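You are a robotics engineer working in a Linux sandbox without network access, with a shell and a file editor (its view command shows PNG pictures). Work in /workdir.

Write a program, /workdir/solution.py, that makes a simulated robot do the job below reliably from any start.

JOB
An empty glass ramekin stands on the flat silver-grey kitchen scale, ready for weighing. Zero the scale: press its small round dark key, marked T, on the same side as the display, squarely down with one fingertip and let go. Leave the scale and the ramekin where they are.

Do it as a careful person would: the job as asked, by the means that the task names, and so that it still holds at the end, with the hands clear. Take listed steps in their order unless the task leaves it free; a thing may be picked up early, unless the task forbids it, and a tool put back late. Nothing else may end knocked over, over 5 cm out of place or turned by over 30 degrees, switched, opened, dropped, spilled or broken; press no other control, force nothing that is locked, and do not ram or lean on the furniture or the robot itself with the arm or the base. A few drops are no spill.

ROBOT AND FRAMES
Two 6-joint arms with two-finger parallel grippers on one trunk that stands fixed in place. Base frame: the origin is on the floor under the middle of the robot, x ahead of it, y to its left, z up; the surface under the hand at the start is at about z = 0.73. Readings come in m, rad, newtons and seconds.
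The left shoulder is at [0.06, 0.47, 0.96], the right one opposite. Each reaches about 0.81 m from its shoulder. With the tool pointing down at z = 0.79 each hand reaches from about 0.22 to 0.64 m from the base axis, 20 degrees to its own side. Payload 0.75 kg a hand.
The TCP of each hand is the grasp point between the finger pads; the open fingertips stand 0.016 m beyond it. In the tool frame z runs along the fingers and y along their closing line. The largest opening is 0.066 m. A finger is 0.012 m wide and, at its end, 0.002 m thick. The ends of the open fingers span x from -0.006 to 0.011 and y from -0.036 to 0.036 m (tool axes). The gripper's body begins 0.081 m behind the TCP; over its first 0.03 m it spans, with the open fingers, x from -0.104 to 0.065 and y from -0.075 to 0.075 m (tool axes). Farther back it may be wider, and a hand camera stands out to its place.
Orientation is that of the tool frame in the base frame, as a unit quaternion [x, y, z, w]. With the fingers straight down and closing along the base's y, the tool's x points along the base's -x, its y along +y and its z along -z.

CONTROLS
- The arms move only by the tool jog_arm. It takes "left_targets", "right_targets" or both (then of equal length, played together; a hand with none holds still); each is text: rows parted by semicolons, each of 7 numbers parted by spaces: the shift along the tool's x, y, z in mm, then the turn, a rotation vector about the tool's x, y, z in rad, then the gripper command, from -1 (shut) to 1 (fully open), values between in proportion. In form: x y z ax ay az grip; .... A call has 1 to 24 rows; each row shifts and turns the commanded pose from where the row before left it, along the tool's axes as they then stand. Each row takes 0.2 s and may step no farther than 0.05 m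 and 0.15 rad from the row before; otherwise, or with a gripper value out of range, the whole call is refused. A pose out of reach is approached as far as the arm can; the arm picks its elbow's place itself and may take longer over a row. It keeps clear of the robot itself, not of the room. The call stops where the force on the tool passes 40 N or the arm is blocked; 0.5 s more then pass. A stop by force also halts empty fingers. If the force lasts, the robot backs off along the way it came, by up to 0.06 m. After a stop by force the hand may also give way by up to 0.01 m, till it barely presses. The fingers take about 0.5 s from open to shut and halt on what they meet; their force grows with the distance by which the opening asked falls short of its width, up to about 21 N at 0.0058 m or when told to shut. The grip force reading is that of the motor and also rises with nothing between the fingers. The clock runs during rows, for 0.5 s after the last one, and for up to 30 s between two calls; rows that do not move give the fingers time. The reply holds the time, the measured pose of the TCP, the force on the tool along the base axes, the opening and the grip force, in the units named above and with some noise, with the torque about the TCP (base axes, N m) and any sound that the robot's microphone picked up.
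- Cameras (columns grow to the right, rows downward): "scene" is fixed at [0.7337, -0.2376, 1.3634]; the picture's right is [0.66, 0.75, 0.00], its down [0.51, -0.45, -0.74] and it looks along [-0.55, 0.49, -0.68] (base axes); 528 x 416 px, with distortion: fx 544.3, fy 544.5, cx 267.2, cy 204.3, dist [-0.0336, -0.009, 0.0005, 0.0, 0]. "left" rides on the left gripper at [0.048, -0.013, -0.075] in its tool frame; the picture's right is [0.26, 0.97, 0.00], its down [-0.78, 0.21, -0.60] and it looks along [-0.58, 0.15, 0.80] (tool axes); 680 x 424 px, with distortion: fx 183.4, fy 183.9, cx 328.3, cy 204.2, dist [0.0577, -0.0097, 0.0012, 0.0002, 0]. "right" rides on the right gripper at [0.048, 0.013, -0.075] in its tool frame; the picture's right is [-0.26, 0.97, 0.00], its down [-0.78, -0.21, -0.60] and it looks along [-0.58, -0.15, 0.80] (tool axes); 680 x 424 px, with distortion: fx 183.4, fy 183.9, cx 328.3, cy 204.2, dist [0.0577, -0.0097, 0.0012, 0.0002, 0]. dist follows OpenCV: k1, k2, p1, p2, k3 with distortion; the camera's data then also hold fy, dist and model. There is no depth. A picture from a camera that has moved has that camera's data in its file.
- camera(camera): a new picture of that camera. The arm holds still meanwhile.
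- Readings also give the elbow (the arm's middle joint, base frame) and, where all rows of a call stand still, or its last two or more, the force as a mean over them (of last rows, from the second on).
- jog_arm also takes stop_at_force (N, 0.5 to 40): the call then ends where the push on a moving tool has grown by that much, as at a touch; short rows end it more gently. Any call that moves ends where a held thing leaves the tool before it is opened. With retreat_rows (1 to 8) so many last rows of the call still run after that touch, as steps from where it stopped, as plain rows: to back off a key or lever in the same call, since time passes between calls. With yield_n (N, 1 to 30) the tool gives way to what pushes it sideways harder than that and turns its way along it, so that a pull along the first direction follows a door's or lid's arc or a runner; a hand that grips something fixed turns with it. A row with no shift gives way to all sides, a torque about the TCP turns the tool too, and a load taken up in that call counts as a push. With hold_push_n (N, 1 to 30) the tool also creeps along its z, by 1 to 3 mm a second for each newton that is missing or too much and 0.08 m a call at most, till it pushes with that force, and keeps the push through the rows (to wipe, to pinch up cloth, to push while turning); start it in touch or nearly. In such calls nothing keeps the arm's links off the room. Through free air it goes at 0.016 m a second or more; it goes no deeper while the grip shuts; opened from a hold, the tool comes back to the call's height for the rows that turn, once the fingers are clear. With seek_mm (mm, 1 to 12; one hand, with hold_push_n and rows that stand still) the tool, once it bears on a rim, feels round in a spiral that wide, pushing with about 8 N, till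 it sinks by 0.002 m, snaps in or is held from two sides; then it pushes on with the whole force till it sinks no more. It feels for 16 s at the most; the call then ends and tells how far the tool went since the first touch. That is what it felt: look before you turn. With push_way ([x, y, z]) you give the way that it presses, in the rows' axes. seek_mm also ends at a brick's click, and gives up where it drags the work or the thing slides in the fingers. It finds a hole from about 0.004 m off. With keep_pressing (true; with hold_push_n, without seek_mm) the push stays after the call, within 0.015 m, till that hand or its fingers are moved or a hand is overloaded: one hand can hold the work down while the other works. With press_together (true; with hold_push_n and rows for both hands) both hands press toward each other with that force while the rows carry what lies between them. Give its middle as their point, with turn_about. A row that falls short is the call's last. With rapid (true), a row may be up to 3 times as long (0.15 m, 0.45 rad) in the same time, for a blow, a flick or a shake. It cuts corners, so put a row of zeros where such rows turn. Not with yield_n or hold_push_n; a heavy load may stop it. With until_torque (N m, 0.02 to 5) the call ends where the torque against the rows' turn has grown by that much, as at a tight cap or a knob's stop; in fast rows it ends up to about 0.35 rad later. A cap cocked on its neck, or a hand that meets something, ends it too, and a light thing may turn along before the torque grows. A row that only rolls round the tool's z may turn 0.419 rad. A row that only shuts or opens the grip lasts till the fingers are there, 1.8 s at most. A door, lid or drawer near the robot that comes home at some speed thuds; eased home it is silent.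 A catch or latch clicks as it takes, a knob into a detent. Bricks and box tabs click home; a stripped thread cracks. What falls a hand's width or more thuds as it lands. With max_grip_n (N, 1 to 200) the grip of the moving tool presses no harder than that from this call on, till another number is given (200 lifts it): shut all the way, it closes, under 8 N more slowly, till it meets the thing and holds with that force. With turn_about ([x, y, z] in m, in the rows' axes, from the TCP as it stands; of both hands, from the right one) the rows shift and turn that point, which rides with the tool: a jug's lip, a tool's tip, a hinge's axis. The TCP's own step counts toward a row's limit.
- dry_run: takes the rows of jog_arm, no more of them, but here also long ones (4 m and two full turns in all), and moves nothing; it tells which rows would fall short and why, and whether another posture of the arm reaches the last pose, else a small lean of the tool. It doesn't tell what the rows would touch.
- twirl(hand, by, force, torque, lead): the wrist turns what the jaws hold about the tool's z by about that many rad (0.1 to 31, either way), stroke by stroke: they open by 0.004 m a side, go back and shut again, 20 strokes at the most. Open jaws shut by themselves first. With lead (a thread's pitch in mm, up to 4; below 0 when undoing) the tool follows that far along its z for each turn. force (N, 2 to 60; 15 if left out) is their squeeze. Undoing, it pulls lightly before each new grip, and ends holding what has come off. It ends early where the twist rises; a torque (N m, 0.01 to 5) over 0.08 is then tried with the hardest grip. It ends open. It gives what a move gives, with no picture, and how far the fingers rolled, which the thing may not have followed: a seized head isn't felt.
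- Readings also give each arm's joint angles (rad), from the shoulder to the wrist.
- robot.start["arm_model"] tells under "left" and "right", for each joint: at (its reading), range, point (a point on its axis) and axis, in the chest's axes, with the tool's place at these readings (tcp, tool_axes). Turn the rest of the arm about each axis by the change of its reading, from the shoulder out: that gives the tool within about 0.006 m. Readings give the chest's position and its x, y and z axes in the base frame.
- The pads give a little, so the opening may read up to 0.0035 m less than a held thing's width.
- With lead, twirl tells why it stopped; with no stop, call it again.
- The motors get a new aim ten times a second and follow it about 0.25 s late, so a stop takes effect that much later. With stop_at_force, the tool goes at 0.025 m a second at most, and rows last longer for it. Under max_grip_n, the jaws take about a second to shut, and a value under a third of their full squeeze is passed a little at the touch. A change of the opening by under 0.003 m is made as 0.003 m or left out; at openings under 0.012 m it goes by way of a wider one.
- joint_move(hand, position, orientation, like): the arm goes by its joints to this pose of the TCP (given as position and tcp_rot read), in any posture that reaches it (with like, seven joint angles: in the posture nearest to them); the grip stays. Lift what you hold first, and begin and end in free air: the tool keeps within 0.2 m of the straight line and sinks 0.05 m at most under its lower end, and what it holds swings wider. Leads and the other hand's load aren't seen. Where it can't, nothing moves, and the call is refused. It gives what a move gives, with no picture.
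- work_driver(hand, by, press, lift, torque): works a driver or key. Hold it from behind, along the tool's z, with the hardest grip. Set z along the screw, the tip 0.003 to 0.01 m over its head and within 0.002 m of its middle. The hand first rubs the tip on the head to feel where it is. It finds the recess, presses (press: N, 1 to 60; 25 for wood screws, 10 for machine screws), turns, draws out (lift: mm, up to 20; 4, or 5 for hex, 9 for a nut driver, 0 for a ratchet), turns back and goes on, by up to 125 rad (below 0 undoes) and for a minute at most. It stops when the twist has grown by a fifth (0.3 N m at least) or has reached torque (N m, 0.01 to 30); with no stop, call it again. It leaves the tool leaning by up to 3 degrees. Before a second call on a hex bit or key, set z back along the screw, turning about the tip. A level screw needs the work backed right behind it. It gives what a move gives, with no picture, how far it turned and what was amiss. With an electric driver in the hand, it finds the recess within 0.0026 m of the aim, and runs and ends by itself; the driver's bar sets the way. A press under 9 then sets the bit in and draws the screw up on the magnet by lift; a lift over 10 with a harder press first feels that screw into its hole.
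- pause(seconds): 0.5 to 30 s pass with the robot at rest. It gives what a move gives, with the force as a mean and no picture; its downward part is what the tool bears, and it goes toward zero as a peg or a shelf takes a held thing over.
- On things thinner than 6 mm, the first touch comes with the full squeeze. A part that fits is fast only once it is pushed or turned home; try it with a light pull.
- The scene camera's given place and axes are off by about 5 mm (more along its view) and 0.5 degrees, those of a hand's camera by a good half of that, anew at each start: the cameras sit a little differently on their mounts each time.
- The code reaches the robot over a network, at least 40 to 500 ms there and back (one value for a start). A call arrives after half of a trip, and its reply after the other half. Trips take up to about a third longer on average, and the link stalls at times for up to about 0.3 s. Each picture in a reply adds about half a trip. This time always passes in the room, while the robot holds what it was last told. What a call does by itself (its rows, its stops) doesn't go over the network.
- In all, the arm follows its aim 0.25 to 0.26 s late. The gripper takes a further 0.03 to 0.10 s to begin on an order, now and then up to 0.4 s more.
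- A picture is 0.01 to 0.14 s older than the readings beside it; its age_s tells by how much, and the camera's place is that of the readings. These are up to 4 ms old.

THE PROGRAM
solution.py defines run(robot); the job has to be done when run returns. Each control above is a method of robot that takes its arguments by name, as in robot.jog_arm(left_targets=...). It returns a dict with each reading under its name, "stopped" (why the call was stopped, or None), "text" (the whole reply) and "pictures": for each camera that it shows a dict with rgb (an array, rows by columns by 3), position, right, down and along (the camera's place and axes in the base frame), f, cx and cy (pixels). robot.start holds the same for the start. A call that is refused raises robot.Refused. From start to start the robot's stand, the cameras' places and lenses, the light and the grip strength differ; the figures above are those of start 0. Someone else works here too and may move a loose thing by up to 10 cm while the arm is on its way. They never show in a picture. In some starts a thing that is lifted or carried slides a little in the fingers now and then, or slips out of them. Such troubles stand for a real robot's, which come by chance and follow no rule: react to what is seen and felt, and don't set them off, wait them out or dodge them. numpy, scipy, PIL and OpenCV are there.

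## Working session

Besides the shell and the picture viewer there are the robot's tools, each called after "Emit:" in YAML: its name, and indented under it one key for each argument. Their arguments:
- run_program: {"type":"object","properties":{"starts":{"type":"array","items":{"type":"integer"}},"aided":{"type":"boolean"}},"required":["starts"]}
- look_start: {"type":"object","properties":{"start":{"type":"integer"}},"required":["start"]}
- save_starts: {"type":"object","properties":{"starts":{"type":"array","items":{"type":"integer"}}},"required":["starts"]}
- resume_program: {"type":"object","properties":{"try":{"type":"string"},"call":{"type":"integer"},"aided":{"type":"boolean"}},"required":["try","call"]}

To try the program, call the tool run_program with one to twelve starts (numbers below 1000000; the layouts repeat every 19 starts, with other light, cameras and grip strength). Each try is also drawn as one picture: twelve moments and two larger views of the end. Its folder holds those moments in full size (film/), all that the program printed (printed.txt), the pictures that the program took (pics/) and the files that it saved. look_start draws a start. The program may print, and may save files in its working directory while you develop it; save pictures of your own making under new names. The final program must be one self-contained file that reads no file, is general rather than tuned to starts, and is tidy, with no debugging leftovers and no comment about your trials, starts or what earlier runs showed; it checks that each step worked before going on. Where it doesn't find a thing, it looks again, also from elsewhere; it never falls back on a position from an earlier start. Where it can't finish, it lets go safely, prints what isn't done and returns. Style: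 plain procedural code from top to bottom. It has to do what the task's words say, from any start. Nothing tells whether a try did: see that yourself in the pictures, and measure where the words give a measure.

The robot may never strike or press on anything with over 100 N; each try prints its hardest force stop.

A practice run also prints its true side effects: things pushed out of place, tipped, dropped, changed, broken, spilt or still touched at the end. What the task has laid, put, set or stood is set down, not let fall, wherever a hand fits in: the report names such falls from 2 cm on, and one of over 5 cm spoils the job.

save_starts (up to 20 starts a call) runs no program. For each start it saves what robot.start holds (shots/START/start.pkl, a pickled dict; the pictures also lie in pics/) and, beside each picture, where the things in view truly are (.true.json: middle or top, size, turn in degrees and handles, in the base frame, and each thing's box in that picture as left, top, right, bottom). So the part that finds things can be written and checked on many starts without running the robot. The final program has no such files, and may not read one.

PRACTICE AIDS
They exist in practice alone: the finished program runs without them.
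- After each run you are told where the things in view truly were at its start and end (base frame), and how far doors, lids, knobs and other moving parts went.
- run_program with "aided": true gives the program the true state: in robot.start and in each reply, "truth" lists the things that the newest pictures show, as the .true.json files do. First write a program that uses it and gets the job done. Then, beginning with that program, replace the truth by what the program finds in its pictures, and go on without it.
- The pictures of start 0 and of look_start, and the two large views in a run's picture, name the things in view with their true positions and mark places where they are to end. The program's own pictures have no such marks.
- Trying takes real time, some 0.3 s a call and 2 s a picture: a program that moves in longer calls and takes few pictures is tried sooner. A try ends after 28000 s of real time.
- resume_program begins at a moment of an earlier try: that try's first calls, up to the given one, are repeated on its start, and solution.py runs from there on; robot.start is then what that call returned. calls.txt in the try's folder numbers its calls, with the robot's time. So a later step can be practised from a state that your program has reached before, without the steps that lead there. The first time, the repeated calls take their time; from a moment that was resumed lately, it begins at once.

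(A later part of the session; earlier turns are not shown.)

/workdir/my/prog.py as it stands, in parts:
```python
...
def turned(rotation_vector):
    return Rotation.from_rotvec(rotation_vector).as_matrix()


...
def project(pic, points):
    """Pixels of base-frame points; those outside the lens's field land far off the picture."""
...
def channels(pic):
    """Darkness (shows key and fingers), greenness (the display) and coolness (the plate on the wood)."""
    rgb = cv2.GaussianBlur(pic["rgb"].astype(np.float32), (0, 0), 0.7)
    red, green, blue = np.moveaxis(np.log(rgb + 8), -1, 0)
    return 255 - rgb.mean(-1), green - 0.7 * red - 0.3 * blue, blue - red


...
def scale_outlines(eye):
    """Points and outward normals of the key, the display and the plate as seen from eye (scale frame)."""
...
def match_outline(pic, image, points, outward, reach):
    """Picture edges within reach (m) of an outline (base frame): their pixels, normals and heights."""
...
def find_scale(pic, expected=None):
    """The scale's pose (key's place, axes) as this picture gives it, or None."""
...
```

Emit:
run_program:
  starts: [1,2,3,4,5,6]

```text
start 1: the program ran to its end; ended at 21 s after 17 calls; force stops 0; side effects: none; picture: runs/006_start1/film.png
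truly, at the start (base frame, m): kitchen scale tare button middle [0.494, -0.005, 0.749], slid to -0.0 (shut 0.0, open 0.002); glass ramekin middle [0.598, 0.05, 0.767], turned -90.0 degrees; kitchen scale middle [0.58, 0.05, 0.738], turned -90.0 degrees; buttercream tub lid middle [0.75, 0.425, 0.772], turned -150.0 degrees
truly, at the end (base frame, m): kitchen scale tare button middle [0.494, -0.005, 0.749], slid to -0.0 (shut 0.0, open 0.002); glass ramekin middle [0.598, 0.05, 0.767], turned -90.0 degrees; kitchen scale middle [0.58, 0.05, 0.738], turned -90.0 degrees
truly, parts that move: kitchen scale tare button slides from 0 (shut) to 2 (open) mm: -0 at the start, -0 to 2 on the way, -0 at the end; dial turns from 0 (shut) to 355 (open) degrees: 0 at the start, 0 to 0 on the way, 0 at the end
 5.2 l way[ -1.1  -0.5 -91.2] K[494.3  -4.1 752.7] rot[-3.2  1.   5.5] lean 9.3 drop 10.8
 6.5 l way[  0.4  -1.  -93.2] K[494.6  -3.8 753.1] rot[-3.1  1.3  5.5] lean 8.5 drop 9.9
 8.0 l way[  0.1  -0.6 -44.9] K[495.7  -5.1 752.8] rot[-2.2  0.9  5.8] lean 8.0 drop 9.1
 9.5 l way[  0.2  -0.  -19. ] K[495.5  -3.7 751.8] rot[-2.2  1.1  6. ] lean 7.5 drop 8.6
 11.0 l way[  0.6   0.2 -12. ] K[495.8  -3.6 752.5] rot[-2.  -0.6  6.3] lean 6.5 drop 6.9
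 press moved [  1.8  -1.5 -13.8] Fz 4.7->12.9
 zero? True 183.4
Done: the scale reads 0 g.

start 2: the program ran to its end; ended at 23 s after 19 calls; force stops 0; side effects: none; picture: runs/006_start2/film.png
truly, at the start (base frame, m): kitchen scale tare button middle [0.444, -0.005, 0.749], slid to -0.0 (shut 0.0, open 0.002); glass ramekin middle [0.548, 0.05, 0.767], turned -90.0 degrees; kitchen scale middle [0.53, 0.05, 0.738], turned -90.0 degrees; sponge middle [0.68, -0.29, 0.746]
truly, at the end (base frame, m): kitchen scale tare button middle [0.444, -0.005, 0.749], slid to -0.0 (shut 0.0, open 0.002); sponge middle [0.68, -0.29, 0.746]; glass ramekin middle [0.548, 0.05, 0.767], turned -90.0 degrees; kitchen scale middle [0.53, 0.05, 0.738], turned -90.0 degrees; buttercream tub lid middle [0.7, 0.425, 0.772], turned -150.0 degrees; index card middle [0.68, -0.45, 0.73], turned -86.0 degrees; buttercream tub middle [0.7, 0.425, 0.751], turned -150.0 degrees
truly, parts that move: kitchen scale tare button slides from 0 (shut) to 2 (open) mm: -0 at the start, -0 to 2 on the way, -0 at the end; dial turns from 0 (shut) to 355 (open) degrees: 0 at the start, 0 to 0 on the way, 0 at the end
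 5.2 l way[  1.1   4.3 -90.5] K[445.4  -2.6 751.6] rot[-0.   1.7 -0.5] lean 4.2 drop 4.9
 6.6 l way[  1.4   0.8 -92.8] K[445.2  -2.7 751.4] rot[-0.1  1.6 -0.5] lean 2.4 drop 2.9
 8.2 l way[ -0.2  -4.1 -43.5] K[444.3  -3.6 750.8] rot[ 0.9  1.4 -0.6] lean 1.0 drop 1.1
 9.8 l way[ -2.6  -1.2 -18.4] K[444.3  -3.3 751. ] rot[ 0.6  2.  -0.6] lean 1.3 drop 1.5
 11.4 l way[ -2.1   2.2 -15.1] K[444.3  -3.3 751. ] rot[ 0.6  2.1 -0.6] lean 2.0 drop 2.3
 13.0 l way[  0.5   0.3 -10.5] K[444.3  -3.3 750.9] rot[ 0.4  1.7 -0.6] lean 0.8 drop 1.0
 press moved [  0.5  -0.9 -12.4] Fz 2.6->12.2
 zero? True 183.4
Done: the scale reads 0 g.

start 3: the program ran to its end; ended at 21 s after 17 calls; force stops 0; side effects: none; picture: runs/006_start3/film.png
truly, at the start (base frame, m): kitchen scale tare button middle [0.394, 0.045, 0.749], slid to -0.0 (shut 0.0, open 0.002); glass ramekin middle [0.498, 0.1, 0.767], turned -90.0 degrees; kitchen scale middle [0.48, 0.1, 0.738], turned -90.0 degrees; buttercream tub lid middle [0.65, 0.475, 0.772], turned -150.0 degrees; side plate middle [0.72, 0.24, 0.739], turned -90.0 degrees; buttercream tub middle [0.65, 0.475, 0.751], turned -150.0 degrees; sugar pearl pot middle [0.788, 0.392, 0.749], turned -90.0 degrees; sponge middle [0.63, -0.24, 0.746]; fluted pastry cutter middle [0.772, 0.478, 0.746], turned -90.0 degrees; dial middle [0.8, 0.09, 0.777], turned to 0.0 degrees (shut 0.0, open 355.0); kitchen timer middle [0.8, 0.09, 0.747], turned -90.0 degrees
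truly, at the end (base frame, m): kitchen scale tare button middle [0.394, 0.045, 0.749], slid to -0.0 (shut 0.0, open 0.002); glass ramekin middle [0.498, 0.1, 0.767], turned -90.0 degrees; kitchen scale middle [0.48, 0.1, 0.738], turned -90.0 degrees; sponge middle [0.63, -0.24, 0.746]; index card middle [0.63, -0.4, 0.73], turned -86.0 degrees; buttercream tub lid middle [0.65, 0.475, 0.772], turned -150.0 degrees; buttercream tub middle [0.65, 0.475, 0.751], turned -150.0 degrees
truly, parts that move: kitchen scale tare button slides from 0 (shut) to 2 (open) mm: -0 at the start, -0 to 2 on the way, -0 at the end; dial turns from 0 (shut) to 355 (open) degrees: 0 at the start, 0 to 0 on the way, 0 at the end
 5.2 l way[ -3.7   3.2 -89.9] K[393.2  47.4 753.2] rot[-2.1  1.7  1.9] lean 3.2 drop 2.1
 6.6 l way[  1.3  -2.5 -77.7] K[393.9  47.3 753.2] rot[-1.9  1.8  2.1] lean 1.2 drop 1.3
 8.2 l way[ -1.6   1.3 -53.1] K[393.8  46.5 752.9] rot[-1.4  1.7  1.9] lean 2.0 drop 2.3
 9.7 l way[ -0.5   0.6 -25.5] K[394.   46.6 752.6] rot[-1.3  2.   2.1] lean 1.6 drop 1.9
 11.3 l way[  0.3  -0.3 -12.4] K[394.   46.8 752.5] rot[-1.3  0.7  2.3] lean 0.8 drop 0.2
 press moved [  1.2  -0.7 -14.5] Fz 4.5->18.4
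 zero? True 183.4
Done: the scale reads 0 g.

start 4: the program ran to its end; ended at 26 s after 17 calls; force stops 0; side effects: none; picture: runs/006_start4/film.png
truly, at the start (base frame, m): kitchen scale tare button middle [0.494, -0.005, 0.749], slid to -0.0 (shut 0.0, open 0.002); glass ramekin middle [0.598, 0.05, 0.767], turned -90.0 degrees; kitchen scale middle [0.58, 0.05, 0.738], turned -90.0 degrees; sponge middle [0.73, -0.29, 0.746]
truly, at the end (base frame, m): kitchen scale tare button middle [0.494, -0.005, 0.749], slid to -0.0 (shut 0.0, open 0.002); glass ramekin middle [0.598, 0.05, 0.767], turned -90.0 degrees; kitchen scale middle [0.58, 0.05, 0.738], turned -90.0 degrees
truly, parts that move: kitchen scale tare button slides from 0 (shut) to 2 (open) mm: -0 at the start, -0 to 2 on the way, -0 at the end; dial turns from 0 (shut) to 355 (open) degrees: 0 at the start, 0 to 0 on the way, 0 at the end
 5.6 l way[ -0.3  -0.9 -91.4] K[492.6 -10.9 752.4] rot[ 0.  -0.6 -3.3] lean 10.2 drop 11.8
 7.7 l way[ -0.9  -0.3 -90.7] K[492.4 -10.5 752. ] rot[-0.1 -1.  -3.1] lean 9.8 drop 11.5
 9.9 l way[ -1.1  -0.6 -49.9] K[491.8 -11.4 751.2] rot[ 0.4 -0.8 -3.2] lean 9.6 drop 11.2
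 12.1 l way[ -0.2  -0.2 -20.8] K[491.4 -10.8 751.2] rot[ 0.4 -0.5 -3.3] lean 8.9 drop 10.4
 14.3 l way[ -0.4   0.5 -11.3] K[491.4 -10.8 751. ] rot[ 0.2 -1.  -3.2] lean 8.4 drop 9.8
 press moved [  1.5  -2.3 -13.7] Fz 5.3->11.1
 zero? True 183.4
Done: the scale reads 0 g.

start 5: the program ran to its end; ended at 21 s after 15 calls; force stops 0; side effects: none; picture: runs/006_start5/film.png
truly, at the start (base frame, m): kitchen scale tare button middle [0.444, -0.005, 0.749], slid to -0.0 (shut 0.0, open 0.002); glass ramekin middle [0.548, 0.05, 0.767], turned -90.0 degrees; kitchen scale middle [0.53, 0.05, 0.738], turned -90.0 degrees; sponge middle [0.68, -0.29, 0.746]
truly, at the end (base frame, m): kitchen scale tare button middle [0.444, -0.005, 0.749], slid to -0.0 (shut 0.0, open 0.002); sponge middle [0.68, -0.29, 0.746]; glass ramekin middle [0.548, 0.05, 0.767], turned -90.0 degrees; kitchen scale middle [0.53, 0.05, 0.738], turned -90.0 degrees; buttercream tub lid middle [0.7, 0.425, 0.772], turned -150.0 degrees; index card middle [0.68, -0.45, 0.73], turned -86.0 degrees; buttercream tub middle [0.7, 0.425, 0.751], turned -150.0 degrees
truly, parts that move: kitchen scale tare button slides from 0 (shut) to 2 (open) mm: -0 at the start, -0 to 2 on the way, -0 at the end; dial turns from 0 (shut) to 355 (open) degrees: 0 at the start, 0 to 0 on the way, 0 at the end
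 5.1 l way[  2.4   7.5 -92.7] K[446.9   0.7 750.4] rot[0.4 0.9 4.4] lean 3.1 drop 3.7
 6.7 l way[  1.1   1.7 -92.7] K[447.7   0.6 750.4] rot[0.5 1.1 4.4] lean 2.3 drop 2.7
 8.6 l way[ -0.   -1.8 -49.8] K[447.4  -0.6 749.4] rot[1.4 1.3 4.2] lean 1.9 drop 2.1
 10.4 l way[  0.4  -2.2 -14.9] K[447.1  -0.4 749.5] rot[1.4 1.5 4.2] lean 1.2 drop 1.3
 press moved [  2.7  -3.5 -17. ] Fz 2.1->10.3
 zero? True 183.4
Done: the scale reads 0 g.

start 6: the program ran to its end; ended at 23 s after 17 calls; force stops 0; side effects: none; picture: runs/006_start6/film.png
truly, at the start (base frame, m): kitchen scale tare button middle [0.394, 0.045, 0.749], slid to -0.0 (shut 0.0, open 0.002); glass ramekin middle [0.498, 0.1, 0.767], turned -90.0 degrees; kitchen scale middle [0.48, 0.1, 0.738], turned -90.0 degrees; sponge middle [0.63, -0.24, 0.746]; surface cleaner bottle middle [0.78, -0.24, 0.842], turned 180.0 degrees; side plate middle [0.72, 0.24, 0.739], turned -90.0 degrees; index card middle [0.63, -0.4, 0.73], turned -86.0 degrees; surface cleaner bottle trigger middle [0.811, -0.24, 0.91], turned to -0.0 degrees (shut 0.0, open 20.0); buttercream tub lid middle [0.65, 0.475, 0.772], turned -150.0 degrees
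truly, at the end (base frame, m): kitchen scale tare button middle [0.394, 0.045, 0.749], slid to -0.0 (shut 0.0, open 0.002); glass ramekin middle [0.498, 0.1, 0.767], turned -90.0 degrees; kitchen scale middle [0.48, 0.1, 0.738], turned -90.0 degrees; sponge middle [0.63, -0.24, 0.746]; index card middle [0.63, -0.4, 0.73], turned -86.0 degrees; buttercream tub lid middle [0.65, 0.475, 0.772], turned -150.0 degrees; buttercream tub middle [0.65, 0.475, 0.751], turned -150.0 degrees
truly, parts that move: kitchen scale tare button slides from 0 (shut) to 2 (open) mm: -0 at the start, -0 to 2 on the way, -0 at the end; surface cleaner bottle trigger turns from 0 (shut) to 20 (open) degrees: -0 at the start, -0 to -0 on the way, -0 at the end; dial turns from 0 (shut) to 355 (open) degrees: 0 at the start, 0 to 0 on the way, 0 at the end
 5.7 l way[  4.5 -13.4 -91. ] K[394.5  36.9 752.1] rot[-3.5  0.8  4.6] lean 2.9 drop 0.4
 7.4 l way[  0.8  -2.2 -92.8] K[394.1  37.4 752.6] rot[-3.6  0.9  4.8] lean 1.9 drop 2.2
 9.2 l way[ -2.5   0.8 -46.7] K[393.5  37.  751.9] rot[-3.   1.   4.9] lean 1.5 drop 1.8
 11.0 l way[ -1.3   0.8 -20.6] K[393.1  37.4 751.8] rot[-3.   1.   4.9] lean 0.7 drop 0.9
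 12.8 l way[ -0.1  -0.1 -11.4] K[393.1  38.  751.6] rot[-3.   0.6  5. ] lean 0.1 drop -0.0
 press moved [  0.6  -0.9 -13.6] Fz 3.9->13.8
 zero? True 183.4
Done: the scale reads 0 g.
```

```bash
cd /workdir; cat > my/data.py <<'E'
import sys,glob,pickle; sys.path.insert(0,'/workdir/my')
import numpy as np
def pictures(pattern):
    for d in sorted(glob.glob(pattern)):
        try: st,L=pickle.load(open(d+'/log.pkl','rb'))
        except Exception: continue
        paused=False
        for i,(n,k,o,last) in enumerate(L):
            paused|= n=='pause'
            if n=='camera': yield d,i,k['camera'],o['pictures'][k['camera']],last,paused
E
cat > my/t5.py <<'E'
from data import *
import prog as P
from scipy.optimize import least_squares
from scipy.sparse import lil_matrix
np.set_printoptions(precision=2,suppress=True,linewidth=200)
D=[]
for d,i,c,p,last,paused in pictures('/workdir/runs/006*'):
    if c=='scene': continue
    f=P.find_scale(p)
    if f is None: print('none',d,i); continue
    m=P.channels(p); place,axes=f; eye=axes.T@(p['position']-place)
    O=P.scale_outlines(eye); rec=[]
    for part,(im,(pts,out)) in enumerate(zip(m,O)):
        t,n,h=P.match_outline(p,im,place+pts@axes.T,out@axes.T,0.002 if part<2 else 0.006)
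        ok=h>[20,0.02,0.12][part]
        rec.append((pts[ok],out[ok],t[ok],n[ok]))
    D.append((p,place,axes,rec,eye))
print(len(D)); print(np.array([d[4] for d in D])[::4]*1000)
names='keyr dx0 dx1 dy0 dy1 px0 py0 py1 pz bias0 bias1 bias2'.split()
def res(x,each=False):
    g=x[:12]; R=[];E=[]
    for j,(p,place,axes,rec,eye) in enumerate(D):
        c=x[12+6*j:18+6*j]; pl=place+c[:3]; ax=P.turned(c[3:])@axes
        for part,(pts,out,t,n) in enumerate(rec):
            if part==0: q=pts+out*g[0]
            elif part==1: q=pts+out*np.where(out[:,0]<-.5,g[1],np.where(out[:,0]>.5,g[2],np.where(out[:,1]<0,g[3],g[4])))[:,None]
            else: q=pts+out*np.where(out[:,0]<-.5,g[5],np.where(out[:,1]<0,g[6],g[7]))[:,None]+[0,0,g[8]]
            r=((P.project(p,pl+q@ax.T)-t)*n).sum(1)+g[9+part]*1000
            R.append(r); E.append((j,part,out,r))
    R.append([(g[3]-g[4])/0.00001, g[8]/0.002]); 
    return E if each else np.concatenate(R)
x0=np.zeros(12+6*len(D)); E=res(x0,True); n=sum(len(e[3]) for e in E)+2
S=lil_matrix((n,len(x0))); S[:,:12]=1; k=0
for j,part,out,r in E: S[k:k+len(r),12+6*j:18+6*j]=1; k+=len(r)
r=least_squares(res,x0,jac_sparsity=S,x_scale=np.r_[np.full(12,1e-3),np.tile([1e-3]*3+[1e-2]*3,len(D))],loss='cauchy',f_scale=0.5,max_nfev=150,tr_options=dict(atol=1e-10,btol=1e-10))
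print(dict(zip(names,np.round(r.x[:12]*1000,2))),np.median(abs(r.fun)))
E=res(r.x,True)
for j in range(len(D)):
    c=r.x[12+6*j:18+6*j]
    print(j,(D[j][1]+c[:3])*1000,np.degrees(P.Rotation.from_matrix(P.turned(c[3:])@D[j][2]).as_rotvec()),[round(float(np.median(abs(e[3]))),2) for e in E if e[0]==j], [e[3][e[2][:,1]>.5][::2] for e in E if e[0]==j and e[1]==2])
E
cd my; time python3 t5.py
```

```text
36
[[-57.67  -6.1  175.21]
 [-50.29  -9.14 101.13]
 [-45.03 -10.67 132.33]
 [-45.93 -18.5  171.38]
 [-48.18 -20.19 120.88]
 [-57.54  -7.93 178.87]
 [-58.85 -11.02 169.2 ]
 [-44.2  -17.04 107.11]
 [-41.57 -16.01 137.67]]
{'keyr': np.float64(-0.53), 'dx0': np.float64(-0.21), 'dx1': np.float64(0.4), 'dy0': np.float64(-0.11), 'dy1': np.float64(-0.11), 'px0': np.float64(-0.1), 'py0': np.float64(-0.05), 'py1': np.float64(0.36), 'pz': np.float64(-2.46), 'bias0': np.float64(0.38), 'bias1': np.float64(0.42), 'bias2': np.float64(0.12)} 0.12258471667155063
0 [493.56 -10.03 753.79] [-3.25  1.18  5.46] [0.05, 0.17, 0.11] [array([-0.22,  0.  , -0.1 , -0.06,  0.18,  0.35])]
1 [493.49  -9.76 754.15] [-3.13  1.53  5.48] [0.09, 0.16, 0.07] [array([-0.22, -0.07,  0.04,  0.1 ,  0.1 ,  0.25])]
2 [495.69  -7.74 754.02] [-2.7   1.14  5.69] [0.11, 0.26, 0.13] [array([-0.18,  0.11,  0.1 ,  0.19,  0.08,  0.35])]
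3 [495.67  -5.32 753.05] [-2.6   1.56  5.82] [0.13, 0.24, 0.11] [array([-0.28, -0.1 , -0.05,  0.01,  0.11,  0.15])]
4 [496.25  -4.85 753.58] [-2.66  0.03  5.91] [0.19, 0.23, 0.22] [array([-0.63, -0.34,  0.29,  0.62,  0.84,  1.3 ])]
5 [493.32  -9.86 754.72] [-3.14  2.08  5.5 ] [0.04, 0.18, 0.05] [array([-0.01,  0.  ,  0.01, -0.05,  0.01,  0.04])]
6 [442.3   -7.1  752.96] [ 0.45  1.6  -0.69] [0.06, 0.2, 0.07] [array([ 0.08,  0.12,  0.03, -0.19,  0.11, -0.07])]
7 [442.18  -7.36 752.84] [ 0.37  1.5  -0.69] [0.08, 0.17, 0.06] [array([ 0.07,  0.04,  0.07, -0.07, -0.06,  0.08])]
8 [442.67  -7.59 752.42] [ 1.    1.17 -0.74] [0.07, 0.2, 0.11] [array([ 0.66,  0.28, -0.27, -0.22])]
9 [443.06  -7.81 752.51] [ 0.91  1.56 -0.77] [0.1, 0.23, 0.13] [array([ 0.38,  0.21,  0.03, -0.12, -0.24, -0.35])]
10 [443.07  -7.75 752.48] [ 0.93  1.62 -0.76] [0.13, 0.19, 0.14] [array([ 0.29,  0.32,  0.14, -0.08, -0.19, -0.36])]
11 [443.28  -7.92 752.22] [ 0.84  1.3  -0.74] [0.09, 0.2, 0.08] [array([ 0.21,  0.17,  0.08, -0.03, -0.09, -0.27])]
12 [442.52  -7.11 753.28] [ 0.38  1.32 -0.67] [0.08, 0.13, 0.07] [array([ 0.07,  0.17, -0.13, -0.1 ,  0.02, -0.11])]
13 [392.26  45.02 747.52] [-1.89  1.81  1.91] [0.1, 0.17, 0.12] [array([-0.02, -0.21, -0.15,  0.07,  0.1 ,  0.24])]
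14 [392.88  45.7  747.8 ] [-1.69  1.91  2.03] [0.1, 0.16, 0.09] [array([-0.01,  0.04,  0.03, -0.12,  0.08,  0.08])]
15 [393.76  46.01 747.31] [-1.17  1.6   2.01] [0.1, 0.25, 0.1] [array([ 0.28,  0.06, -0.07, -0.08, -0.06,  0.05])]
16 [394.53  46.94 747.22] [-0.99  1.85  2.09] [0.07, 0.19, 0.07] [array([ 0.16,  0.13,  0.04, -0.13, -0.02, -0.05])]
17 [395.15  47.44 746.95] [-1.24  0.92  2.15] [0.07, 0.25, 0.13] [array([-0.4 , -0.07, -0.02,  0.14,  0.18,  0.36])]
18 [393.13  45.1  747.9 ] [-1.83  1.75  2.03] [0.12, 0.2, 0.11] [array([-0.14, -0.1 , -0.11,  0.01,  0.02,  0.13])]
19 [496.79 -12.34 750.62] [ 0.16 -0.73 -3.21] [0.09, 0.23, 0.11] [array([ 0.51,  0.13,  0.2 , -0.08, -0.02, -0.3 ])]
20 [497.07 -12.31 750.15] [ 0.1  -1.21 -3.14] [0.09, 0.14, 0.06] [array([-0.05,  0.2 ,  0.04, -0.11, -0.06,  0.01])]
21 [495.43 -12.57 749.68] [ 0.54 -1.12 -3.22] [0.11, 0.14, 0.09] [array([ 0.25,  0.31, -0.04,  0.08, -0.32, -0.07])]
22 [494.45 -12.2  749.68] [ 0.51 -1.14 -3.34] [0.18, 0.18, 0.08] [array([ 0.35,  0.05,  0.06, -0.12, -0.16, -0.23])]
23 [494.24 -12.31 749.37] [ 0.43 -1.49 -3.35] [0.21, 0.17, 0.09] [array([ 0.19, -0.01,  0.01, -0.09, -0.13, -0.09])]
24 [496.88 -12.3  749.99] [ 0.38 -0.75 -3.12] [0.1, 0.22, 0.1] [array([ 0.28,  0.28, -0.02, -0.14, -0.19, -0.2 ])]
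25 [444.21   0.71 748.31] [0.73 0.9  4.46] [0.08, 0.21, 0.13] [array([-0.17,  0.03, -0.01, -0.12, -0.05, -0.05])]
26 [444.73   0.82 748.11] [0.89 1.08 4.36] [0.16, 0.13, 0.09] [array([ 0.08, -0.11, -0.11, -0.05,  0.01,  0.01])]
27 [445.03  -0.07 747.3 ] [1.63 1.04 4.23] [0.05, 0.17, 0.08] [array([ 0.45,  0.29, -0.03,  0.02, -0.23, -0.09])]
28 [445.41  -0.74 747.12] [1.76 1.15 4.16] [0.09, 0.19, 0.11] [array([ 0.24,  0.33, -0.11, -0.04, -0.19, -0.25])]
29 [443.86  -0.29 748.01] [0.78 0.99 4.41] [0.13, 0.15, 0.07] [array([-0.07,  0.03, -0.07,  0.04,  0.02, -0.07])]
30 [390.46  27.67 752.1 ] [-3.51  0.65  4.49] [0.13, 0.14, 0.09] [array([ 0.36,  0.26,  0.06, -0.08, -0.09, -0.17])]
31 [390.21  27.49 751.88] [-3.37  0.64  4.74] [0.12, 0.19, 0.09] [array([ 0.06,  0.1 , -0.02, -0.03, -0.1 , -0.15])]
32 [390.1   30.54 750.95] [-2.91  0.7   4.87] [0.23, 0.16, 0.11] [array([ 0.53,  0.27, -0.08, -0.1 , -0.33, -0.48])]
33 [390.05  32.34 750.75] [-2.85  0.54  4.92] [0.18, 0.17, 0.13] [array([ 0.46,  0.29,  0.03, -0.23, -0.39, -0.56])]
34 [390.18  33.39 750.46] [-2.82  0.19  4.95] [0.23, 0.22, 0.11] [array([ 0.23,  0.21, -0.04, -0.1 , -0.28, -0.38])]
35 [389.65  27.25 752.19] [-3.35  0.9   4.72] [0.14, 0.19, 0.06] [array([ 0.2 ,  0.11, -0.1 , -0.06, -0.16, -0.28])]
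real	0m23.207s
user	0m22.818s
sys	0m0.478s
```

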